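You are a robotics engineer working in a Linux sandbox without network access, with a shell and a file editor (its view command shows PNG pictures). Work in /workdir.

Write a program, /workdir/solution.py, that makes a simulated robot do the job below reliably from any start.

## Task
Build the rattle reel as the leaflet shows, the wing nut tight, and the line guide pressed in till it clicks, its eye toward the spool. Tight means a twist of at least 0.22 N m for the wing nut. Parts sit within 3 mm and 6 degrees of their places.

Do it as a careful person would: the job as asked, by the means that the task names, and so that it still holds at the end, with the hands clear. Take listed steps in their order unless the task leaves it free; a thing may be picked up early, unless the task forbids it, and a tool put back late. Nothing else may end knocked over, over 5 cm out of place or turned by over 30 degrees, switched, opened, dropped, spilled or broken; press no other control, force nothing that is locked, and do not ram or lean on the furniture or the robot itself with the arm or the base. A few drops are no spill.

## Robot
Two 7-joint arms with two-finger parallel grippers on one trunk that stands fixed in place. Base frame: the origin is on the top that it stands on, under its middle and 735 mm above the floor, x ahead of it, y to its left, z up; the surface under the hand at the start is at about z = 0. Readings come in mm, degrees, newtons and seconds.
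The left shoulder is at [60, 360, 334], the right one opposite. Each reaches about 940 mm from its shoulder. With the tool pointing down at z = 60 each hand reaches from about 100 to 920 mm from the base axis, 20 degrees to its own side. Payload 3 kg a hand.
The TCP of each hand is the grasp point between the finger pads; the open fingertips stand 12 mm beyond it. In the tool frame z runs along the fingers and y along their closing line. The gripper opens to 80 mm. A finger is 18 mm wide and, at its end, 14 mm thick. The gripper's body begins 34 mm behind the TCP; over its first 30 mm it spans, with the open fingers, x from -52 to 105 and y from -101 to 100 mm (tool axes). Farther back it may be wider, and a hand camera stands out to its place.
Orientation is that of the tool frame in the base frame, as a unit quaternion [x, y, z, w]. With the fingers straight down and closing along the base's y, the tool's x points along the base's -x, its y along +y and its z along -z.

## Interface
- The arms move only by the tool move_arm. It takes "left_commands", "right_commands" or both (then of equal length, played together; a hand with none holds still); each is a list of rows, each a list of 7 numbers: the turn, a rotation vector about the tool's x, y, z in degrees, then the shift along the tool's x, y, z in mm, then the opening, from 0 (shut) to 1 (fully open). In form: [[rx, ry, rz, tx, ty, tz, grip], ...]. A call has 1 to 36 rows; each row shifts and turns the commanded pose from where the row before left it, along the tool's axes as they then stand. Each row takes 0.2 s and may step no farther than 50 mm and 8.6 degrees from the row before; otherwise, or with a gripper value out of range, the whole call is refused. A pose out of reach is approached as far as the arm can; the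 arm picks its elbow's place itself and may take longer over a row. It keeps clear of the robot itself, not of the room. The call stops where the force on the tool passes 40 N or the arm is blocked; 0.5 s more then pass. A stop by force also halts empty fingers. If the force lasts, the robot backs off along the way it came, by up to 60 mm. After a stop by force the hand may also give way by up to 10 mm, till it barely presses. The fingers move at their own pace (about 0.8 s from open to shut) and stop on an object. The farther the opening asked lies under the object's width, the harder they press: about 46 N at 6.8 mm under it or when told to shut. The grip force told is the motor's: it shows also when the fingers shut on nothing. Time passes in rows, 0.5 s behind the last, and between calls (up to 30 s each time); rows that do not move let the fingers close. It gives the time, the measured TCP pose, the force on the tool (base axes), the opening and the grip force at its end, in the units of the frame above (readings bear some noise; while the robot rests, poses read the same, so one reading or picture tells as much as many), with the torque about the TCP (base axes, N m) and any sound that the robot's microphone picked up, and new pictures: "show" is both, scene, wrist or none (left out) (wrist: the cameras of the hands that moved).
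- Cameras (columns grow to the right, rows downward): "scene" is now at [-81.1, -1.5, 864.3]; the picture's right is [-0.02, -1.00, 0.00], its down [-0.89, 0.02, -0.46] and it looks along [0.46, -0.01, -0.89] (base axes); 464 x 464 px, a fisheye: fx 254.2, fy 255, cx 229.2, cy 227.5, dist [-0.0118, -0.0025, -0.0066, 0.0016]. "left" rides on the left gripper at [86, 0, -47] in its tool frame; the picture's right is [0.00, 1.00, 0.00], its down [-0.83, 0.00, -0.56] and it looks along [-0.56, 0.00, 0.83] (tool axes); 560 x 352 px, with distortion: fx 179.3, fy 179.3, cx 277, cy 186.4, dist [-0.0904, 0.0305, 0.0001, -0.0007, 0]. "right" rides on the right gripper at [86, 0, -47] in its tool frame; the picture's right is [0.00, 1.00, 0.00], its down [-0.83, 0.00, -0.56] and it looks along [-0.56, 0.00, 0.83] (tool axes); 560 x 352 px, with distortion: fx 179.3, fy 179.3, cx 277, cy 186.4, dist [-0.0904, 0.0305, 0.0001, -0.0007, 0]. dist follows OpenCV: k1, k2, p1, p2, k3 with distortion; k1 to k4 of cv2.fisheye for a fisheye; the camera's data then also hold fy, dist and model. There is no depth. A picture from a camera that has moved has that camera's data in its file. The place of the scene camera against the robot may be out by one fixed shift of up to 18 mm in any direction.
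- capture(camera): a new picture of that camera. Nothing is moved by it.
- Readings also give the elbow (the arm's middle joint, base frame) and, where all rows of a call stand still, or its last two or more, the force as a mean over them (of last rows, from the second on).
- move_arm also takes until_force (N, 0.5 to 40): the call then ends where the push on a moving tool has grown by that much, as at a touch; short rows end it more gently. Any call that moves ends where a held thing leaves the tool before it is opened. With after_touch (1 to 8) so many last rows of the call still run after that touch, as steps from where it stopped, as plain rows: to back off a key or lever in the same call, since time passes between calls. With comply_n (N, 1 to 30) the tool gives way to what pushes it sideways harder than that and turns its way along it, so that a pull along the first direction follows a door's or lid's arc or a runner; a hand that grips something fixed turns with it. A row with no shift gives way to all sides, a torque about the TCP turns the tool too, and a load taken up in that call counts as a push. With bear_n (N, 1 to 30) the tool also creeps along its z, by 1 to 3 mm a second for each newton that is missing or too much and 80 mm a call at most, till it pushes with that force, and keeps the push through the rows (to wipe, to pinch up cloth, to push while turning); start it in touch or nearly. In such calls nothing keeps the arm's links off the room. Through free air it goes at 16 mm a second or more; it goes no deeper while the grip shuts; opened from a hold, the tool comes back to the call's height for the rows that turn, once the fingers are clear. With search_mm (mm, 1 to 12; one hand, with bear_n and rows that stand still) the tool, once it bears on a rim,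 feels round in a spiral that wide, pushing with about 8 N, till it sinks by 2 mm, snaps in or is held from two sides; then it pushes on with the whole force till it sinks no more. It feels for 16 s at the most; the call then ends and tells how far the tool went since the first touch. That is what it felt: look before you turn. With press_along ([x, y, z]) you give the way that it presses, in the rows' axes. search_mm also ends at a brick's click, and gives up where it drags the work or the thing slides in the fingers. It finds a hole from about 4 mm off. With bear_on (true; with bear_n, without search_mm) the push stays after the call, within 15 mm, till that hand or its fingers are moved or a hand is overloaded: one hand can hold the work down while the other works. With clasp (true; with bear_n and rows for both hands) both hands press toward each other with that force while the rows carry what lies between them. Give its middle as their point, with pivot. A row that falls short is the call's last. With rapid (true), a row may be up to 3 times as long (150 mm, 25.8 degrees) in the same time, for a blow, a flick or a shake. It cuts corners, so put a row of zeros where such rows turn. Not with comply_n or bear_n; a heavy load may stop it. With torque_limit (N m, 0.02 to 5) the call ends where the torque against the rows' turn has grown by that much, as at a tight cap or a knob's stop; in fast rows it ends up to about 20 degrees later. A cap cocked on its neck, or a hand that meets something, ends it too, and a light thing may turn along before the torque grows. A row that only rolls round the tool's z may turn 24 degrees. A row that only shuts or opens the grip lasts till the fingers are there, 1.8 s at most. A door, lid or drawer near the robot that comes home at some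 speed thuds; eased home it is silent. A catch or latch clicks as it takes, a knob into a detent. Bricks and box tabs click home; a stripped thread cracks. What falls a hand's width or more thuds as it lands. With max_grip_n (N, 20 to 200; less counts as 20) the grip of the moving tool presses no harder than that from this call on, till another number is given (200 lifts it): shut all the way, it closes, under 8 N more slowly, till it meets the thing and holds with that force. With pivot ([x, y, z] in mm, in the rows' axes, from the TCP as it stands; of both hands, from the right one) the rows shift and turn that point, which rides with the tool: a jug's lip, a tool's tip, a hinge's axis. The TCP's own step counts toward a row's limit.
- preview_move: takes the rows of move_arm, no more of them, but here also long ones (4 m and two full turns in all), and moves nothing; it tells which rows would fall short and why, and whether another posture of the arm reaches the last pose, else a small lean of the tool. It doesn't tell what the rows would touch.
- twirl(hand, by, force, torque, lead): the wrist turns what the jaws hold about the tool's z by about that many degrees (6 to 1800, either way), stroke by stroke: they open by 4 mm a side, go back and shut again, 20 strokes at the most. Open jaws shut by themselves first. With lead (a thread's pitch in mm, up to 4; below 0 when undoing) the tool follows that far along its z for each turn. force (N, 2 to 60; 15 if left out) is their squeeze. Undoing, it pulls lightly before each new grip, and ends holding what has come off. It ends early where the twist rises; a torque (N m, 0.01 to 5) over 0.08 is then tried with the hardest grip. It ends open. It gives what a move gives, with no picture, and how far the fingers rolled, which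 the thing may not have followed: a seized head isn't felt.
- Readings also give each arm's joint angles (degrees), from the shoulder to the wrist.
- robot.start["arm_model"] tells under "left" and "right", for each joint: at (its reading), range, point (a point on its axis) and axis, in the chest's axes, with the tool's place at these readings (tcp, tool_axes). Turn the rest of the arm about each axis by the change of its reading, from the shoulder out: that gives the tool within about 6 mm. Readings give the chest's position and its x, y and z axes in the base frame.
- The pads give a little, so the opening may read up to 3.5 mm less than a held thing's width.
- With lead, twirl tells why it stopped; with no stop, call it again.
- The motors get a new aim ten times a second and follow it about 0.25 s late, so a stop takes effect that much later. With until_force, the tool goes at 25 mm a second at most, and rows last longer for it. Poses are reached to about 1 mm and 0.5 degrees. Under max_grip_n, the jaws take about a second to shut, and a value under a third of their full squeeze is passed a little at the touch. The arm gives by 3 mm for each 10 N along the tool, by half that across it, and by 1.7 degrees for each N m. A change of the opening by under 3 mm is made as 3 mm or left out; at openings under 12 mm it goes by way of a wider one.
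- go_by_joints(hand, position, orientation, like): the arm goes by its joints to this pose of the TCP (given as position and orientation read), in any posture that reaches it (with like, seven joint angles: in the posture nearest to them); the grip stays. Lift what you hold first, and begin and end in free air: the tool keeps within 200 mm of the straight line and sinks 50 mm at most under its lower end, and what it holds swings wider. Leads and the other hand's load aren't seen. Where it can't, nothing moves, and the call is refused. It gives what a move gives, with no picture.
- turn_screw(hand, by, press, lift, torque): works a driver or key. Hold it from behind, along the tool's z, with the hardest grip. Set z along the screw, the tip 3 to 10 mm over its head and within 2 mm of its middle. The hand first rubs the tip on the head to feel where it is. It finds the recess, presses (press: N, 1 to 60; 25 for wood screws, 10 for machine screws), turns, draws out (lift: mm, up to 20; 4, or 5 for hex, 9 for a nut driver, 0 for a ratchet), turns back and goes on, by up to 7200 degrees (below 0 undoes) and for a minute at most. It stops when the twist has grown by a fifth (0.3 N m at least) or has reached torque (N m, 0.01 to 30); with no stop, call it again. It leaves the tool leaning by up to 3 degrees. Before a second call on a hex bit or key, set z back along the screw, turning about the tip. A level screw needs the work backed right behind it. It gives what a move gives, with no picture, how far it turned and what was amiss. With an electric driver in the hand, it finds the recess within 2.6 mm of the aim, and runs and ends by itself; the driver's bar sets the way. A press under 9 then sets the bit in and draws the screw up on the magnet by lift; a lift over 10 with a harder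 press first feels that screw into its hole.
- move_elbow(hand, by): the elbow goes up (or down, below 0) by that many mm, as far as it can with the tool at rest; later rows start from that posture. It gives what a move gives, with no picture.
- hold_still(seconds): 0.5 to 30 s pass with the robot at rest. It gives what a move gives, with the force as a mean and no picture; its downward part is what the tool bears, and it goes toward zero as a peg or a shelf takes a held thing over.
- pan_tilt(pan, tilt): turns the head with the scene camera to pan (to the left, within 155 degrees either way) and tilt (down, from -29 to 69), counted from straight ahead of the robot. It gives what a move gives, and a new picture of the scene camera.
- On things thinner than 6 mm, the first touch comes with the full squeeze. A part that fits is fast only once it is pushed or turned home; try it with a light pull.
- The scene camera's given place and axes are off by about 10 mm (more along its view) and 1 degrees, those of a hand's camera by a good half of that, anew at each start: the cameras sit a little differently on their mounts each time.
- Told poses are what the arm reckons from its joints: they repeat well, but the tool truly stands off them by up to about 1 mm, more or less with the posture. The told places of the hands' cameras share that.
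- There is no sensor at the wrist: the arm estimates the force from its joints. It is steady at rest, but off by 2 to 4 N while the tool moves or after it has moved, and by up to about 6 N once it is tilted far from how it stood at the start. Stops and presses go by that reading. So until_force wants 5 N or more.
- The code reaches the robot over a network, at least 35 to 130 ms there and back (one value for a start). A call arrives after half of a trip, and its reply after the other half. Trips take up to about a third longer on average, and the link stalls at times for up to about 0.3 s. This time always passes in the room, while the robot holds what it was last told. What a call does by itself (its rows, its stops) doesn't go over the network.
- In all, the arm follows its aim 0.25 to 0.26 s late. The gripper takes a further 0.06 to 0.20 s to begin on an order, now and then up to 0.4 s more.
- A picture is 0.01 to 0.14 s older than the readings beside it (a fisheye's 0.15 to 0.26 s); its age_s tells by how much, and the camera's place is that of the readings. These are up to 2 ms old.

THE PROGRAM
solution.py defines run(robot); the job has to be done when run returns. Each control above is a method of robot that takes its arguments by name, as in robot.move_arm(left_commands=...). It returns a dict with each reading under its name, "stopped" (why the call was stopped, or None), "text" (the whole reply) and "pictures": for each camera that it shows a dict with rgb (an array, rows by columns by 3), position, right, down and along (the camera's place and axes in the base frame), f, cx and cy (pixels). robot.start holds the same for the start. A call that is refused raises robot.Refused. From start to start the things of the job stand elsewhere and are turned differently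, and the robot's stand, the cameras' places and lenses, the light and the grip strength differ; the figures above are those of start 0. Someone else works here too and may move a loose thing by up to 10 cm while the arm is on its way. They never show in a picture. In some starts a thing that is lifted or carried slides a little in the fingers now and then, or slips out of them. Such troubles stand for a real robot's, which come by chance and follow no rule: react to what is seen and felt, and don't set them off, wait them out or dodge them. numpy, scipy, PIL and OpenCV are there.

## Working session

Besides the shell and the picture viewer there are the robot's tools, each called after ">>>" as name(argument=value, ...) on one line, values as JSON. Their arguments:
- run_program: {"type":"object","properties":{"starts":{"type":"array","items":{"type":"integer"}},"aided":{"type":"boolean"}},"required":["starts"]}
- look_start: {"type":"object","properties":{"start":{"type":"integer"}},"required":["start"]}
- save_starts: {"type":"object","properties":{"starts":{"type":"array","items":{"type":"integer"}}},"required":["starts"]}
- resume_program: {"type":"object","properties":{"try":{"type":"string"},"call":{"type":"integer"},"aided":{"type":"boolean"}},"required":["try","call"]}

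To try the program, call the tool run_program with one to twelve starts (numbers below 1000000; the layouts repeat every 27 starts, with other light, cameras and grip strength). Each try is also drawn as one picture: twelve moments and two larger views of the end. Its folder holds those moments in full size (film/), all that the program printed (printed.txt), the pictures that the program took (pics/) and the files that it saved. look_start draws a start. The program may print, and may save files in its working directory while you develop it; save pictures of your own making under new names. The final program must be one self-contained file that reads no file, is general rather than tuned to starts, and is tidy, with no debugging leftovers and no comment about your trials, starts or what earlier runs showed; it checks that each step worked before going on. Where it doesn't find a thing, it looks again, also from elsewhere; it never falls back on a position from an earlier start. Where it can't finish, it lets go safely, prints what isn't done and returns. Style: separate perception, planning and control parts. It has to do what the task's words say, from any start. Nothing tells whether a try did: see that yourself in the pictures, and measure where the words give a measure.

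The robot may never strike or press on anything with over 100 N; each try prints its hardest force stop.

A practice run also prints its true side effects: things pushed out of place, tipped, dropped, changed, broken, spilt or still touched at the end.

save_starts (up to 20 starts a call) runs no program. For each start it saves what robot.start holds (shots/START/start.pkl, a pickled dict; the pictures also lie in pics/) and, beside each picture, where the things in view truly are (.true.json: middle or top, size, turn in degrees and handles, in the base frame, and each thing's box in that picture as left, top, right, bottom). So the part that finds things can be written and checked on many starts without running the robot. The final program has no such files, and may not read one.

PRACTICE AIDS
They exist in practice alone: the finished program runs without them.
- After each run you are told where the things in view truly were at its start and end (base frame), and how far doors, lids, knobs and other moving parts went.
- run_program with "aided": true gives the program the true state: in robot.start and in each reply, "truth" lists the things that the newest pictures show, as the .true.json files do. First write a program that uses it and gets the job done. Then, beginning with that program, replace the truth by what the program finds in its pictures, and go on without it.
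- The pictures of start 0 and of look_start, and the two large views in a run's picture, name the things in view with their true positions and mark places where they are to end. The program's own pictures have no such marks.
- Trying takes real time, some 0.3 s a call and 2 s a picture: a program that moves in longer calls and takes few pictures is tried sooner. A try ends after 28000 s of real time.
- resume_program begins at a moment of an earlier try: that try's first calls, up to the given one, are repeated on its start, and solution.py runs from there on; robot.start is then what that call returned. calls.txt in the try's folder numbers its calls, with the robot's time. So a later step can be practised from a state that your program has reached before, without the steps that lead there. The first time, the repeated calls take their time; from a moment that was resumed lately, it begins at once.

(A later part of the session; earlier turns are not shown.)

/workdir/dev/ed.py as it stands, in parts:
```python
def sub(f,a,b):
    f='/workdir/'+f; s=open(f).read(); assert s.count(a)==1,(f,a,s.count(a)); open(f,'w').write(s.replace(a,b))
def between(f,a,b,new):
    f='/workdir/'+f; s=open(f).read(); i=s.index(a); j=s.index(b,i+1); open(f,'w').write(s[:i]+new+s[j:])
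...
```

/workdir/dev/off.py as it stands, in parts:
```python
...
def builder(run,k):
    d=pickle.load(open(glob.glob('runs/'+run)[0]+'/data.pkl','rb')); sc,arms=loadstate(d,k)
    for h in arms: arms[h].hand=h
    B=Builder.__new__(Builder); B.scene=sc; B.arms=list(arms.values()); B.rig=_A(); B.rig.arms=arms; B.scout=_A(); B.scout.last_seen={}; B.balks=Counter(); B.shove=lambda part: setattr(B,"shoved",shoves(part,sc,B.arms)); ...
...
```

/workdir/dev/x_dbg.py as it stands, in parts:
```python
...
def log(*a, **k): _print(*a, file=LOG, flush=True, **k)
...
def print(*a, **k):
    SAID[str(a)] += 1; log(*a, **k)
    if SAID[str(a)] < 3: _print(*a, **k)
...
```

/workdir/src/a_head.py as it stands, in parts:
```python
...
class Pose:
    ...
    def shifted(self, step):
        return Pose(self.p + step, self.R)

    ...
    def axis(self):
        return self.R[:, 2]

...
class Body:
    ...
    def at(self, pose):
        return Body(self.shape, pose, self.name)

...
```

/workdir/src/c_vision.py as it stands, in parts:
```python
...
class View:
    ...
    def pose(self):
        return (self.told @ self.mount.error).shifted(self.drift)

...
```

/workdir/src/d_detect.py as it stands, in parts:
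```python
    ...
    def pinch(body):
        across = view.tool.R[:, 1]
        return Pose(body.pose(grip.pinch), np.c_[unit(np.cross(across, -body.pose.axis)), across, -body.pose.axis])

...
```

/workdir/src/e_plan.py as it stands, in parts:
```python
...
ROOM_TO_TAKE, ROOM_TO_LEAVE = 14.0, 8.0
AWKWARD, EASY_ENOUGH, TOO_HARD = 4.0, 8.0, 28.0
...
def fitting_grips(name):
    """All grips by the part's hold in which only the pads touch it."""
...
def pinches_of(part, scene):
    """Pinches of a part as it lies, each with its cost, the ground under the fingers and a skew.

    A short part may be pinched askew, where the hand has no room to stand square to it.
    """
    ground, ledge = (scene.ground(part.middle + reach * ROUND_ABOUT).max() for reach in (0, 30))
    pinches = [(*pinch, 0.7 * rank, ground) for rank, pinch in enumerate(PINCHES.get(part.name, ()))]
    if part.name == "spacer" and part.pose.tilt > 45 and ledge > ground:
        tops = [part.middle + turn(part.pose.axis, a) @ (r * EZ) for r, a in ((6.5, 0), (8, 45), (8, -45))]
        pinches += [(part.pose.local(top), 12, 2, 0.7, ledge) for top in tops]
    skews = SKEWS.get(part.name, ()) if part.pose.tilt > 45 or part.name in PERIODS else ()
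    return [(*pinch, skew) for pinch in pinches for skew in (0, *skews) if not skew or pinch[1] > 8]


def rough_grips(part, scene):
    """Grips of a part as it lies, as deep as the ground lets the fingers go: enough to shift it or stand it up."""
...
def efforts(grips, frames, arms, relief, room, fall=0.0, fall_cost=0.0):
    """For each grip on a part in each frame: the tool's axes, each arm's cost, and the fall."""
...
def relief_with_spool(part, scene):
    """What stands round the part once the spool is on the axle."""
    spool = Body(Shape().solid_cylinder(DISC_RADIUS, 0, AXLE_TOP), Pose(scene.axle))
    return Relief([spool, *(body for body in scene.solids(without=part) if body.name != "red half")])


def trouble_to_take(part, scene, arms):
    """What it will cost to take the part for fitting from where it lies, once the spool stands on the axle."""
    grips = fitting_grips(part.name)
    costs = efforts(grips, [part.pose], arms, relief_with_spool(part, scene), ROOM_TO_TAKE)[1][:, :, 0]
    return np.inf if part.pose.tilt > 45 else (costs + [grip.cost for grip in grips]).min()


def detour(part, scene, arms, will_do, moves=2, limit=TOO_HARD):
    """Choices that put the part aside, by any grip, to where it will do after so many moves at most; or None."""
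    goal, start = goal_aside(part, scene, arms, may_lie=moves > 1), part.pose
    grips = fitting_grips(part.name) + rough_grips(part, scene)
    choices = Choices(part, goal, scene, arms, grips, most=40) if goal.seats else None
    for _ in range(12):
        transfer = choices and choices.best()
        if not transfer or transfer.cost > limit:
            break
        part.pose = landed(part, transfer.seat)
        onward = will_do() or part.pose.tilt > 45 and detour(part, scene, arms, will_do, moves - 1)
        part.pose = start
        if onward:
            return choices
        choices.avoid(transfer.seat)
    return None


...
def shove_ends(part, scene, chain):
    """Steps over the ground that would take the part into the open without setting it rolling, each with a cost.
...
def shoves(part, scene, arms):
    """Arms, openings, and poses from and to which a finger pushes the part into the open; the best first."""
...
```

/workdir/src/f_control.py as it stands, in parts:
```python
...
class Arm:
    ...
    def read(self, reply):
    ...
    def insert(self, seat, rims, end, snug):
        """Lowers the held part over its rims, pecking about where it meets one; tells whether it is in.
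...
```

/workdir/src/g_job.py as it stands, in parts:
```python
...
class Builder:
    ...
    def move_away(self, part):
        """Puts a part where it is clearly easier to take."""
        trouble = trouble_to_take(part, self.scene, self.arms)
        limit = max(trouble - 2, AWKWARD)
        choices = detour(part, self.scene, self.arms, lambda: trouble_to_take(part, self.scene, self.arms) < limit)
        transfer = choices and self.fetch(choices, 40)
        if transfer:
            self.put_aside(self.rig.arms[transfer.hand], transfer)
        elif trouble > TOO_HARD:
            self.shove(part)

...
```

```bash
cd /workdir; cat runs/068_start334/printed.txt | head -60; echo ------; grep -v "^ *$" runs/068_start334/log.txt | head -70 | cut -c1-200; cat dev/x_dbg.py | head -80
```

```text
  SHOVE left [ 175.6 -209.6   26.6] [  40.4 -173.4   26.6] [-0.  -0.2 -1. ]
  REACH 107 time: 193.0 | left_position: [2.5, -165.1, 129.6] | left_orientation: [0.863, 0.498, -0.075, 0.046] | left_wrist_force: [0.2, 0.7, 0.0] | left_wrist_torque: [-0.17, 0.09, -0.09] | left_width: 0.0 | left_grasp_for
  ELBOW left [   2.1 -165.3  130. ] [ 24.   39.5  67.3 133.3 -60.3  35.2  15.2] [ 23.9  39.5  67.4 133.3 -60.2  35.2  15.2] True
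  REACH 112 time: 200.4 | left_position: [2.5, -165.4, 129.2] | left_orientation: [-0.247, 0.921, -0.078, -0.292] | left_wrist_force: [-1.0, -0.1, 0.5] | left_wrist_torque: [0.07, -0.31, 0.07] | left_width: 0.0 | left_grasp_
  ELBOW left [   1.9 -165.8  129.6] [ 22.5  37.4  64.3 142.6  -1.4   7.  109.1] [ 22.3  37.7  64.5 142.5  -1.4   7.1 109. ] True
  SHOVE left [  75.6 -188.5   13.2] [  32.3 -163.5   13.2] [ 0.  0. -1.]
  REACH 200 time: 267.6 | left_position: [-3.5, -142.7, 129.2] | left_orientation: [0.862, 0.5, -0.074, 0.044] | left_wrist_force: [-0.4, 0.7, 0.9] | left_wrist_torque: [0.04, -0.19, -0.15] | left_width: 0.0 | left_grasp_for
  ELBOW left [  -4.4 -142.8  129.4] [ 20.3  39.4  70.6 137.1 -63.   35.3  18.4] [ 20.4  39.5  70.6 137.  -62.8  35.5  18.4] True
Trying again: the red half lies a little off.
  ELBOW left [ 329.7 -362.2  100.6] [  28.4   70.2   59.9   81.4  -80.5   51.6 -129.2] [  53.9   50.7   19.    85.4  -35.8   29.8 -143.8] True
  screwed True 2220 -0.02
END call 638 t 1012 short 59 0
------
 search red half 7 [(np.float64(0.78), array([  76., -114.,   35.]), 0)]
 search cream half 7 [(np.float64(0.86), array([194.,  85.,  25.]), 0)]
 search bell 7 [(np.float64(0.69), array([ 504., -426.,    8.]), 0), (np.float64(0.56), array([ 437., -462.,    9.]), 0), (np.float64(0.53), array([ 333., -366.,   21.]), 0)]
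 search spacer 7 [(np.float64(0.85), array([ 629., -214.,    6.]), 0), (np.float64(0.52), array([681., -96.,  12.]), 89)]
 search wing nut 7 [(np.float64(0.65), array([ 137., -202.,   11.]), 0), (np.float64(0.34), array([294.,  91.,  11.]), 22)]
0 place_part spacer call 37 t 57 short 0
 take r c4.3 lean -31 hd -30>30 fall 50 agr 0.84 moved [ 1.1 -0.3  0. ] w 22.8/24
 held 0.85 end 49.6 d [-0.4 -0.   0.1] [ 0.1 -0.8  0.1] off [ 0.5  1.7 -0.8] 
 seen True 0.83 n99 [-0.2 -0.2  0.5] true (array([-0.5, -1.1, -0.2]), 9.0, 0)
1 place_part bushing call 62 t 122 short 0
 take l c3.1 lean 0 hd -60>-60 fall 0 agr 0.45 moved [ 0.3 -0.1 -0. ] w 11.2/12
 held 0.94 end 0.0 d [-0.5 -0.1 -0.9] [-0.1  0.4  0. ] off [0.4 0.  0.1] 
 seen True 0.87 n155 [ 0.4 -0.7  0.4] true (array([-0.1, -1.1,  0.3]), -36.0, 0)
2 move_away wing nut call 86 t 162 short 0
  SHOVE left [ 175.6 -209.6   26.6] [  40.4 -173.4   26.6] [-0.  -0.2 -1. ]
  REACH 107 time: 193.0 | left_position: [2.5, -165.1, 129.6] | left_orientation: [0.863, 0.498, -0.075, 0.046] | left_wrist_force: [0.2, 0.7, 0.0] | left_wrist_torque: [-0.17, 0.09, -0.09] | left_wid
  ELBOW left [   2.1 -165.3  130. ] [ 24.   39.5  67.3 133.3 -60.3  35.2  15.2] [ 23.9  39.5  67.4 133.3 -60.2  35.2  15.2] True
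  REACH 112 time: 200.4 | left_position: [2.5, -165.4, 129.2] | left_orientation: [-0.247, 0.921, -0.078, -0.292] | left_wrist_force: [-1.0, -0.1, 0.5] | left_wrist_torque: [0.07, -0.31, 0.07] | left_
  ELBOW left [   1.9 -165.8  129.6] [ 22.5  37.4  64.3 142.6  -1.4   7.  109.1] [ 22.3  37.7  64.5 142.5  -1.4   7.1 109. ] True
 search wing nut 2 [(np.float64(0.61), array([  39., -167.,   10.]), 0)]
2 move_away wing nut call 169 t 223 short 44
  SHOVE left [  75.6 -188.5   13.2] [  32.3 -163.5   13.2] [ 0.  0. -1.]
  REACH 200 time: 267.6 | left_position: [-3.5, -142.7, 129.2] | left_orientation: [0.862, 0.5, -0.074, 0.044] | left_wrist_force: [-0.4, 0.7, 0.9] | left_wrist_torque: [0.04, -0.19, -0.15] | left_wid
  ELBOW left [  -4.4 -142.8  129.4] [ 20.3  39.4  70.6 137.1 -63.   35.3  18.4] [ 20.4  39.5  70.6 137.  -62.8  35.5  18.4] True
 search wing nut 3 [(np.float64(0.61), array([  16., -146.,   10.]), 0)]
2 move_away wing nut call 210 t 275 short 59
2 move_away wing nut call 210 t 275 short 59
2 place_part red half call 210 t 275 short 59
Trying again: the red half lies a little off.
2 place_part red half call 215 t 300 short 59
 take l c2.0 lean 0 hd 116>-127 fall 8 agr 0.77 moved [ 0.1 -0.1 -0. ] w 21.1/22
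 held 0.69 end 8.4 d [ 0.1 -0.1 -0. ] [-0.1  0.1  2.7] off [ 0.3 -0.2  0.1] 
 seen True 0.69 n532 [-0.3 -0.5 -0.7] true (array([-0.8, -0.9, -0.2]), -45.0, 0)
3 place_part bell call 235 t 326 short 59
  ELBOW left [ 329.7 -362.2  100.6] [  28.4   70.2   59.9   81.4  -80.5   51.6 -129.2] [  53.9   50.7   19.    85.4  -35.8   29.8 -143.8] True
 take l c2.1 lean -19 hd 124>-135 fall 0 agr 0.69 moved [ 0.2 -0.1  0. ] w 13.0/14
 held 0.71 end 3.0 d [-0.1  0.   0.3] [0.1 0.5 0. ] off [ 0.2  0.2 -0.6] yaw -164.7
 seen False 0.84 n12 [ 0.1 -0.4  0.1] true (array([-1.1, -1.8,  0.6]), 24.0, 0)
 seen False 0.37 n65 [-0.2 -0.1 -0.1] true (array([-1.4, -2.2,  0.6]), 24.0, 0)
 seen True 0.72 n69 [-0.3  0.5  0.1] true (array([-1. , -1.9,  0.6]), 24.0, 0)
4 place_part bell call 267 t 378 short 59
 take r c2.9 lean -30 hd -29>105 fall 0 agr 0.72 moved [ 0.4 -0.1  0. ] w 13.3/14
 held 0.41 end 3.0 d [-0.   0.  -0.1] [ 0.1 -0.1  0.1] off [ 1.   1.3 -0.6] yaw -164.7
 seen False 0.38 n43 [ 0.1 -0.  -0. ] true (array([-0. , -2.2,  0.8]), 144.0, 0)
 seen True 0.66 n64 [-0.9 -0.2 -0.1] true (array([ 0. , -2. ,  0.8]), 144.0, 0)
5 place_part bell call 299 t 425 short 59
 take r c3.1 lean -19 hd -41>0 fall 0 agr 0.60 moved [-0.2 -0.9  0. ] w 14.2/14
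 held 0.48 end 3.0 d [-0.   0.4 -0.3] [0.1 0.4 0. ] off [ 0.6  1.4 -0.8] yaw -164.7
 seen False 0.65 n30 [-0.   1.4 -0.1] true (array([ 1. , -1.9,  0.8]), 140.0, 0)
 seen True 0.51 n63 [ 0.3  1.2 -0. ] true (array([ 1. , -1.9,  0.8]), 140.0, 0)
6 place_part rung call 323 t 455 short 59
 take l c0.7 lean 0 hd -60>-30 fall 0 agr 0.35 moved [-0.  -0.1  0. ] w 8.7/10
 held 0.88 end 3.0 d [ 0.1  0.  -0.6] [-0.1  0.5  0. ] off [ 0.3  0.1 -0.6] yaw -164.8
 seen True 0.95 n96 [-0.1 -0.2  1.4] true (array([-0.6, -1.4,  0.4]), -15.0, 0)
7 place_part rung call 347 t 498 short 59
 take l c0.1 lean 0 hd 0>-60 fall 0 agr 0.44 moved [ 0.2 -0.1  0. ] w 8.8/10
 held 0.88 end 3.0 d [ 0.  -0.2 -0.7] [0.1 0.8 0. ] off [-0.1  0.2 -0.3] yaw -164.5
 seen True 0.69 n96 [ 0.3 -0.   0.9] true (array([ 0.7, -1.5,  0.4]), -110.0, 0)
8 place_part rung call 367 t 530 short 59
 take l c0.0 lean 0 hd -30>-45 fall 0 agr 0.44 moved [ 0.1 -0.1  0. ] w 8.7/10
 held 0.94 end 3.0 d [ 0.1  0.1 -1.1] [-0.1  0.3  0. ] off [-0.2  0.4 -0.2] yaw -164.0
 seen True 0.90 n61 [0.2 0.1 0.9] true (array([ 0.5, -0.9,  0.3]), -59.0, 0)
9 place_part rung call 390 t 566 short 59
 take l c0.0 lean 0 hd -30>-29 fall 0 agr 0.38 moved [ 0.1 -0.1  0. ] w 8.7/10
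 held 0.86 end 3.0 d [ 0.1  0.1 -0.8] [-0.5  0.4  0. ] off [ 0.1  0.5 -0.5] yaw -163.5
 seen True 0.97 n96 [-0.1 -0.4  0.8] true (array([-0.1, -2.4,  0.3]), -44.0, 0)
10 place_part rung call 410 t 600 short 59
 take l c0.5 lean 9 hd -15>-73 fall 0 agr 0.33 moved [ 0.3 -0.3  0. ] w 8.8/10
 held 0.93 end 3.0 d [-0.3 -0.3 -1.5] [ 0.4  2.2 -0.1] off [ 0.2 -0.1 -0.3] yaw -163.8
 seen True 0.90 n96 [ 0.  -0.   1.5] true (array([ 0.4, -2.1,  0.5]), -104.0, 0)


# ---- development driver
import traceback, base64, zlib
np.set_printoptions(precision=1, suppress=True, linewidth=170)
VIEWS = []; LOG = open('log.txt', 'w'); _print = print
def log(*a, **k): _print(*a, file=LOG, flush=True, **k)
SAID = Counter()
def print(*a, **k):
    SAID[str(a)] += 1; log(*a, **k)
    if SAID[str(a)] < 3: _print(*a, **k)
def truth_near(robot, name, p):
    c = [t for t in (robot.truth or []) if NAMES.get(t['name']) == name and np.linalg.norm(np.array(t['centre']) - p) < 25]
    return min(c, key=lambda t: np.linalg.norm(np.array(t['centre']) - p)) if c else None
def hook(cls, name, after=None, before=None):
    f = getattr(cls, name)
    def g(self, *a, **k):
        b = before(self, *a, **k) if before else None
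        r = f(self, *a, **k)
        if after: after(self, r, b, *a, **k)
        return r
    setattr(cls, name, g)
FITS, SETTLED, _fit, _settle = [], [0], fit, settle
def fit(views, bodies, *a, **k):
    r = _fit(views, bodies, *a, **k); FITS[:] = [(r, bodies[0][0])]; return r
def settle(*a, **k):
    r = _settle(*a, **k); SETTLED.append(r); return r
_send = Arm.send
def _sent(arm, rows, **k):
    r = _send(arm, rows, **k); s = arm.reply['stopped']
    if s and not any(w in s for w in ('as much as was asked', 'left the tool', 'torque')): print(' HARD', arm.robot.n, arm.hand, arm.pose.p, arm.force, s[:80])
    return r
Arm.send = _sent
def _look(arm, v, b): VIEWS.append((v, pack(v, hand=arm.hand, n=arm.robot.n, truth=arm.robot.truth, held=None if arm.held is None else (arm.held.name, arm.held.pose.p, arm.held.pose.R))))
def _flush():
    for i, x in enumerate(VIEWS):
        if isinstance(x, tuple): x[1]['drift'] = x[0].drift; x[1]['mount'] = (x[0].mount.error.p, x[0].mount.error.R); x[1]['board_colour'] = x[0].mount.board_colour; VIEWS[i] = x[1]
hook(Arm, 'look', _look)
def _fetch(B, T, p0, C, headroom):
    if T is None: log(' no transfer'); return
    arm = B.rig.arms[T.hand]; part = C.part
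    log(' take%s %s c%.1f lean %d hd %.0f>%.0f fall %.0f agr %.2f moved' % ('' if headroom != 40 else ' ASIDE tilt %.0f>%.0f' % (part.pose.tilt, T.seat.tilt), T.hand[0], T.cost, np.degrees(np.arcsin(-arm.pose.R[2, 0])), twist_of(arm.pose.R), twist_of((T.seat @ T.grip.pose).R), T.fall, max(SETTLED[-2:])), part.pose.p - p0, 'w %.1f/%.0f' % (arm.width, T.grip.width))
hook(Builder, 'fetch', _fetch, lambda B, C, *a: C.part.pose.p)
def _align(B, end, h0, arm, step, seat, margin):
    log(' held %.2f end %.1f d' % (FITS[-1][0], end), arm.held.pose(arm.grip.pinch) - h0(arm.grip.pinch), Rotation.from_matrix(arm.held.pose.R @ h0.R.T).as_rotvec(degrees=True), 'off', arm.offset, ('yaw %.1f' % B.scene.fitted('red half').pose.yaw if step.carrier != 'bracket' else ''))
hook(Builder, 'align', _align, lambda B, arm, *a: arm.held.pose)
def _lower(arm, short, b, place, rims=(), end=0, up=None):
    if arm.reply['stopped']: log('  touch', 'holding' if arm.held else 'empty', arm.pose.p - place.p, 'F', arm.force)
hook(Arm, 'lower', _lower)
_so = Arm.set_opening
def _set(arm, o, **k):
    _so(arm, o, **k)
    if o == 0: arm.closed = arm.width
Arm.set_opening = _set
hook(Arm, 'take', lambda arm, r, b, part, grip: r or log('  missed', arm.hand, getattr(arm, 'closed', None), grip.width, grip.pose.local(grip.pinch), grip.pinch, arm.pose.axis))
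def _shows(sc, r, b, view, part):
    t = truth_near(ROBOT, part.name, part.middle)
    log(' seen %s %.2f n%d' % (r, FITS[-1][0], len(visible_edges(view, part, sc.solids(part))[0])), FITS[-1][1].pose.p - part.pose.p, 'true', t and (np.array(t['centre']) - part.middle, t['yaw'], t['tilt']))
hook(Scene, 'shows', _shows)
def _search(sc, r, b, views, name, *a, **k): log(' search', name, len(views), [(round(q, 2), x.middle.round(), round(x.pose.tilt)) for q, x in r])
hook(Scene, 'candidates', _search)
hook(Rig, 'unwind', lambda rig, r, b, arm: print('  UNWIND', arm.hand, r))
hook(Arm, 'shove', lambda arm, r, b, s, e: print('  SHOVE', arm.hand, s.p, e.p, s.axis))
hook(Arm, 'spare_forearm', lambda arm, r, b, rel: arm.robot.n > b[0] and print('  ELBOW', arm.hand, arm.pose.p, b[1], arm.joints, r), lambda arm, rel: (arm.robot.n, arm.joints))
def state(B):
    P = lambda q: (q.p, q.R)
    return dict(fixed=[P(b.pose) for b in (B.scene.board, B.scene.bracket, B.scene.leaflet)], loose=[(b.name, P(b.pose)) for b in B.scene.loose], built=[(b.name, P(b.pose)) for b in B.scene.built],
                arms={h: (P(a.mount.error), a.mount.board_colour, a.offset, a.parked, a.opening) for h, a in B.rig.arms.items()}, model={k: MODEL[k] for k in ('arm_model', 'chest position', 'chest axes')})
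def restore(robot, S):
    robot.start = {**robot.start, **S['model']}
    B = Builder(robot, Pose(*S['fixed'][0])); sc = B.scene; sc.bracket.pose = Pose(*S['fixed'][1]); sc.leaflet.pose = Pose(*S['fixed'][2])
    sc.loose, sc.built = ([Body(SHAPES[n], Pose(*p), n) for n, p in S[k]] for k in ('loose', 'built'))
    B.tight = S.get('tight', False); B.scout.last_seen = S.get('last_seen', {})
    for h, (e, c, o, pk, op) in S['arms'].items():
        a = B.rig.arms[h]; a.mount.error = Pose(*e); a.mount.board_colour = c; a.correct(o); a.parked = pk; a.opening = op
    return B
STATES = {}
def _attempt(B, action, *a):
    if len(B.scene.built) >= globals().get('LAST', 99): raise Stuck('LAST')
    _flush(); k = len(B.scene.built); st = (ROBOT.n, dict(state(B), tight=B.tight, last_seen=dict(B.scout.last_seen))); STATES.setdefault(k, st); STATES['c%d' % ROBOT.n] = st
```

```bash
cd /workdir; cat dev/t.py; cat dev/off.py; cat dev/build.sh; cat dev/x_last.py; cat dev/x_l3.py
```

```text
from off import *
import re
full=list(PINCHES['wing nut'])
for run in ['068_start338','068_start340','068_start335','064_start313','064_start320','063_start307','068_start334','057_start241','057_start227','058_start239']:
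    L=open(f'runs/{run}/log.txt').read()
    c=re.search(r'(move_away|place_part) wing nut call (\d+)',L)[2]
    B=builder(run,'c'+c); sc=B.scene
    part=[b for b in sc.loose if b.name=='wing nut']
    if not part: print(run,'none'); continue
    part=part[0]
    tr=trouble_to_take(part,sc,B.arms); limit=max(tr-2,AWKWARD)
    print(run,part.pose.p.round(),'yaw %.0f tilt %.0f trouble %.1f'%(part.pose.yaw,part.pose.tilt,tr))
    for pin in (full,full[:2]):
        PINCHES['wing nut']=pin
        C=detour(part,sc,B.arms,lambda: trouble_to_take(part,sc,B.arms)<limit)
        T=C and C.best()
        print('    ',len(pin),T and '%s c%.1f w%.0f pinch %s local %s'%(T.hand,T.cost,T.grip.width,T.grip.pinch,T.grip.pose.local(T.grip.pinch)),flush=True)
import sys,time; sys.path.insert(0,'dev')
from tools import *
from tools import _A
def builder(run,k):
    d=pickle.load(open(glob.glob('runs/'+run)[0]+'/data.pkl','rb')); sc,arms=loadstate(d,k)
    for h in arms: arms[h].hand=h
    B=Builder.__new__(Builder); B.scene=sc; B.arms=list(arms.values()); B.rig=_A(); B.rig.arms=arms; B.scout=_A(); B.scout.last_seen={}; B.balks=Counter(); B.shove=lambda part: setattr(B,"shoved",shoves(part,sc,B.arms)); return B
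def show(C,goal,n=4):
    for i in range(n):
        T=C.best()
        if T is None: print('  none'); break
        a,b=C.part.pose@T.grip.pose,T.seat@T.grip.pose
        print('  ','direct' if C.goal is goal else 'aside',T.hand,'c%.1f'%T.cost,'pick hd %.0f'%twist_of(a.R),a.axis,'place',b.p.round(),'hd %.0f'%twist_of(b.R),b.axis,'tilt %.0f'%T.seat.tilt); C.reject(T,False)
#!/bin/bash
# build.sh [extra files]: concatenates the sources into solution.py
cd /workdir; cat src/*.py "$@" > solution.py; python3 -m py_compile solution.py && wc -l solution.py
LAST = 6
LAST = 3
```

```bash
cd /workdir; for d in runs/0[4-6]*_start*; do s=${d##*start}; if [ $((s%27)) -eq 10 ]; then echo "== $d"; grep -E "SHOVE|move_away|ASIDE|wing nut call|END|Trying" $d/log.txt 2>/dev/null | cut -c1-150 | head -14; [ -f $d/log.txt ] || cat $d/printed.txt; fi; done
```

```text
== runs/044_start118
Trying again: the rung slipped out of the fingers.
Trying again: the rung slipped out of the fingers.
Trying again: the rung slipped out of the fingers.
Trying again: the rung slipped out of the fingers.
Trying again: the rung slipped out of the fingers.
Trying again: the rung slipped out of the fingers.
Trying again: the washer slipped out of the fingers.
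Trying again: the guide slipped out of the fingers.
END call 295 t 509 short 0 8
== runs/049_start118
Trying again: the spacer slipped out of the fingers.
 take ASIDE tilt 91>36 r c11.1 lean 0 hd 76>180 fall 34 agr 0.81 moved [-0.1  0.2 -0. ] w 22.7/24
Trying again: the bushing didn't stay in its place.
Trying again: the bushing isn't where it was.
Trying again: the bushing isn't where it was.
Trying again: the bushing isn't where it was.
Trying again: the bushing isn't where it was.
Trying again: the bushing isn't where it was.
Trying again: the bushing isn't where it was.
Trying again: the bushing isn't where it was.
Trying again: the bushing isn't where it was.
Trying again: the bushing isn't where it was.
Trying again: the bushing isn't where it was.
Trying again: the bushing isn't where it was.
== runs/052_start226
2 move_away wing nut call 80 t 150 short 0
2 move_away wing nut call 80 t 150 short 0
2 move_away wing nut call 80 t 150 short 0
14 place_part wing nut call 348 t 552 short 0
 take ASIDE tilt 0>0 l c6.8 lean 10 hd -118>-60 fall 0 agr 0.53 moved [ 0.3 -0.5 -0. ] w 40.0/41
14 place_part wing nut call 364 t 574 short 0
END call 499 t 836 short 0 0
== runs/063_start307
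2 move_away wing nut call 86 t 164 short 0
  SHOVE left [ 147.2 -213.    13.2] [ 182.5 -248.4   13.2] [ 0.  0. -1.]
2 move_away wing nut call 106 t 199 short 0
 take ASIDE tilt 0>0 l c6.9 lean -30 hd 7>60 fall 0 agr 0.67 moved [ 0.5 -0.1  0. ] w 3.3/4
14 place_part wing nut call 430 t 694 short 0
END call 560 t 962 short 0 0
== runs/068_start334
2 move_away wing nut call 86 t 162 short 0
  SHOVE left [ 175.6 -209.6   26.6] [  40.4 -173.4   26.6] [-0.  -0.2 -1. ]
2 move_away wing nut call 169 t 223 short 44
  SHOVE left [  75.6 -188.5   13.2] [  32.3 -163.5   13.2] [ 0.  0. -1.]
2 move_away wing nut call 210 t 275 short 59
2 move_away wing nut call 210 t 275 short 59
Trying again: the red half lies a little off.
14 place_part wing nut call 500 t 729 short 59
END call 638 t 1012 short 59 0
```

```bash
cd /workdir; cat > dev/t.py <<'E'
from off import *
import re
B=builder('068_start334','c86'); sc=B.scene
part=[b for b in sc.loose if b.name=='wing nut'][0]
print(part.pose.p,part.pose.yaw,trouble_to_take(part,sc,B.arms))
for b in sc.loose: print(b.name,b.pose.p.round())
E=shove_ends(part,sc,B.arms[0].chain)
for c,s in E[:40]:
    q=part.at(part.pose.shifted(s)); sc.loose.remove(part); sc.loose.append(q)
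    print('%.1f'%c,s.round(),(part.pose.p+s).round(),'%.1f'%trouble_to_take(q,sc,B.arms)); sc.loose.remove(q); sc.loose.append(part)
S=shoves(part,sc,B.arms)
print(len(S))
for a,o,s,e in S[:15]: print(a.hand,o,s.p.round(),e.p.round(),s.axis.round(2))
E
python3 -c "import sys,os;sys.path.insert(0,'dev');exec(open('dev/t.py').read())"
```

```text
[ 137.41 -201.62    0.92] -27.976037061281474 inf
washer [ 419. -152.   20.]
rung [ 451. -247.   16.]
rung [ 490. -208.   16.]
rung [ 487. -282.   16.]
rung [ 526. -243.   16.]
rung [ 522. -318.   16.]
rung [ 561. -279.   16.]
guide [ 431. -410.   18.]
red half [  76. -114.   13.]
cream half [194.  85.  13.]
bell [ 504. -426.   -0.]
bell [ 437. -462.    0.]
bell [ 333. -366.   12.]
wing nut [ 137. -202.    1.]
6.3 [-135.   36.    0.] [   2. -165.    1.] 0.1
9.5 [-48.  13.   0.] [  89. -189.    1.] inf
10.8 [-43.  25.   0.] [  94. -177.    1.] inf
10.8 [-87.  23.   0.] [  50. -178.    1.] 6.0
12.3 [-140.    0.    0.] [  -3. -202.    1.] inf
12.8 [-50.   0.   0.] [  87. -202.    1.] inf
12.8 [-48. -13.   0.] [  89. -215.    1.] inf
12.8 [-43. -25.   0.] [  94. -227.    1.] inf
12.8 [-35. -35.   0.] [ 102. -237.    1.] inf
12.8 [-25. -43.   0.] [ 112. -245.    1.] inf
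12.8 [-13. -48.   0.] [ 124. -250.    1.] inf
12.8 [ -0. -50.   0.] [ 137. -252.    1.] inf
12.8 [ 13. -48.   0.] [ 150. -250.    1.] inf
12.8 [ 25. -43.   0.] [ 162. -245.    1.] inf
12.8 [ 35. -35.   0.] [ 173. -237.    1.] inf
13.5 [-90.   0.   0.] [  47. -202.    1.] inf
13.5 [-87. -23.   0.] [  50. -225.    1.] inf
13.5 [-78. -45.   0.] [  59. -247.    1.] inf
13.5 [-23. -87.   0.] [ 114. -289.    1.] inf
13.5 [ -0. -90.   0.] [ 137. -292.    1.] inf
13.5 [ 23. -87.   0.] [ 161. -289.    1.] inf
13.5 [ 45. -78.   0.] [ 182. -280.    1.] inf
13.5 [ 64. -64.   0.] [ 201. -265.    1.] inf
14.3 [-135.  -36.    0.] [   2. -238.    1.] inf
14.3 [  36. -135.    0.] [ 174. -337.    1.] inf
14.3 [  70. -121.    0.] [ 207. -323.    1.] inf
14.3 [ 99. -99.   0.] [ 236. -301.    1.] inf
176
left 0.0 [ 176. -210.   27.] [  40. -173.   27.] [-0.04 -0.17 -0.98]
left 0.0 [ 176. -210.   27.] [ 127. -197.   27.] [-0.04 -0.17 -0.98]
left 0.0 [ 176. -208.   28.] [  41. -171.   28.] [-0.09 -0.33 -0.94]
left 0.0 [ 176. -208.   28.] [ 128. -195.   28.] [-0.09 -0.33 -0.94]
left 80.0 [ 184. -166.   25.] [ 136. -153.   25.] [ 0.  0. -1.]
left 80.0 [ 124. -198.   25.] [  76. -185.   25.] [ 0.  0. -1.]
left 80.0 [ 184. -166.   25.] [ 136. -153.   25.] [ 0.  0. -1.]
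left 80.0 [ 124. -196.   27.] [  76. -183.   27.] [-0.04 -0.17 -0.98]
left 80.0 [ 184. -165.   27.] [ 135. -152.   27.] [-0.17  0.04 -0.98]
left 80.0 [ 185. -166.   27.] [ 137. -153.   27.] [ 0.17 -0.04 -0.98]
left 80.0 [ 125. -194.   28.] [  77. -181.   28.] [-0.09 -0.33 -0.94]
left 80.0 [ 186. -166.   28.] [ 137. -153.   28.] [-0.33  0.09 -0.94]
left 80.0 [ 188. -166.   28.] [ 139. -153.   28.] [-0.5   0.13 -0.86]
left 0.0 [ 176. -210.   27.] [  89. -186.   27.] [-0.04 -0.17 -0.98]
left 0.0 [ 172. -219.   27.] [ 129. -194.   27.] [-0.09 -0.15 -0.98]
```

```bash
cd /workdir; grep -l SHOVE runs/0[5-6]*/log.txt | while read f; do echo "$f: $(grep -B1 SHOVE $f | grep -E 'move_away|place_part' | cut -c1-50 | tr '\n' '|')"; done
cat > dev/t.py <<'E'
from off import *
import re
for f in sorted(glob.glob('runs/0[56]*/log.txt')):
    L=open(f).read(); run=f.split('/')[1]
    for name,c in re.findall(r'move_away (wing nut|bell|cream half) call (\d+).*\n  SHOVE',L):
        try: B=builder(run,'c'+c)
        except Exception as e: print(run,e); continue
        sc=B.scene
        for part in [b for b in sc.loose if b.name==name]:
            tr=trouble_to_take(part,sc,B.arms)
            if tr<TOO_HARD: continue
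            g=rough_grips(part,sc)
            costs=efforts(g,[part.pose],B.arms,relief_with_spool(part,sc),ROOM_TO_TAKE)[1][:,:,0]+[x.cost for x in g]
            a,k=np.unravel_index(costs.argmin(),costs.shape)
            wide=[i for i,x in enumerate(g) if x.width>8]
            print(run,name,part.pose.p.round(),'rough %.1f w%.0f'%(costs.min(),g[k].width),'wide %.1f'%costs[:,wide].min(),flush=True)
E
python3 -c "import sys,os;sys.path.insert(0,'dev');exec(open('dev/t.py').read())"
```

```text
runs/058_start238/log.txt: 
runs/059_start242/log.txt: 0 place_part spacer call 37 t 58 short 0|
runs/059_start249/log.txt: 
runs/059_start250/log.txt: 2 move_away wing nut call 136 t 235 short 0|
runs/059_start269/log.txt: 0 place_part spacer call 49 t 95 short 0|
runs/063_start307/log.txt: 2 move_away wing nut call 86 t 164 short 0|
runs/063_start308/log.txt: 2 move_away wing nut call 122 t 203 short 0|2 move_away wing nut call 146 t 247 short 0|
runs/064_start317/log.txt: 2 move_away bell call 89 t 167 short 0|
runs/068_start334/log.txt: 2 move_away wing nut call 86 t 162 short 0|2 move_away wing nut call 169 t 223 short 44|
runs/068_start335/log.txt: 2 move_away wing nut call 113 t 198 short 0|
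runs/068_start338/log.txt: 2 move_away wing nut call 138 t 245 short 0|
059_start250 wing nut [295. -91.  26.] rough inf w41 wide inf
063_start307 wing nut [ 137. -203.   -0.] rough 6.1 w42 wide 6.1
063_start308 wing nut [ 469. -163.   12.] rough inf w41 wide inf
063_start308 wing nut [ 500. -189.   11.] rough inf w41 wide inf
064_start317 bell [ 481. -398.    9.] rough inf w15 wide inf
068_start334 wing nut [ 137. -202.    1.] rough 6.1 w42 wide 6.1
068_start334 wing nut [  39. -167.   -0.] rough 2.3 w41 wide 2.3
068_start335 wing nut [ 470. -162.   12.] rough inf w41 wide inf
068_start338 wing nut [291. -81.  25.] rough inf w41 wide inf
```

```bash
cd /workdir; python3 - <<'E'
import sys; sys.path.insert(0,'dev')
from ed import *
sub(P,'''    A short part may be pinched askew, where the hand has no room to stand square to it.
    """''','''    A thin wing holds poorly. A short part may be pinched askew, where the hand has no room to stand square to it.
    """''')
sub(P,"pinches = [(*pinch, 0.7 * rank, ground) for","pinches = [(*pinch, 0.7 * rank + 4 * (pinch[1] < 8), ground) for")
between(P,"def trouble_to_take(","def detour(",'''def trouble_to_take(part, scene, arms, anyhow=False):
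    """What it will cost to take the part from where it lies once the spool stands on the axle: for fitting, or anyhow."""
    grips = fitting_grips(part.name) + (rough_grips(part, scene) if anyhow else [])
    costs = efforts(grips, [part.pose], arms, relief_with_spool(part, scene), ROOM_TO_TAKE)[1][:, :, 0]
    return np.inf if part.pose.tilt > 45 and not anyhow else (costs + [grip.cost for grip in grips]).min()


''')
sub(G,"        elif trouble > TOO_HARD:\n","        elif trouble > TOO_HARD and trouble_to_take(part, self.scene, self.arms, anyhow=True) > EASY_ENOUGH:\n")
E
grep -n -A8 "^def trouble_to_take" src/e_plan.py; cat dev/ed.py; dev/build.sh dev/rec.py dev/x_dbg.py; awk 'length>127{print FILENAME":"FNR}' src/*.py; python3 -c "
for l in (10,14,16,23,25,11,8,22,26,7,21,13): print([s for s in range(345,380) if s%27==l][0],end=', ')"
```

```text
473:def trouble_to_take(part, scene, arms, anyhow=False):
474-    """What it will cost to take the part from where it lies once the spool stands on the axle: for fitting, or anyhow."""
475-    grips = fitting_grips(part.name) + (rough_grips(part, scene) if anyhow else [])
476-    costs = efforts(grips, [part.pose], arms, relief_with_spool(part, scene), ROOM_TO_TAKE)[1][:, :, 0]
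477-    return np.inf if part.pose.tilt > 45 and not anyhow else (costs + [grip.cost for grip in grips]).min()
478-
479-
480-def detour(part, scene, arms, will_do, moves=2, limit=TOO_HARD):
481-    """Choices that put the part aside, by any grip, to where it will do after so many moves at most; or None."""
def sub(f,a,b):
    f='/workdir/'+f; s=open(f).read(); assert s.count(a)==1,(f,a,s.count(a)); open(f,'w').write(s.replace(a,b))
def between(f,a,b,new):
    f='/workdir/'+f; s=open(f).read(); i=s.index(a); j=s.index(b,i+1); open(f,'w').write(s[:i]+new+s[j:])
K,C,D,P,F,G=['src/%s.py'%n for n in ('b_kit','c_vision','d_detect','e_plan','f_control','g_job')]
2714 solution.py
361, 365, 367, 347, 349, 362, 359, 346, 350, 358, 345, 364, 
```

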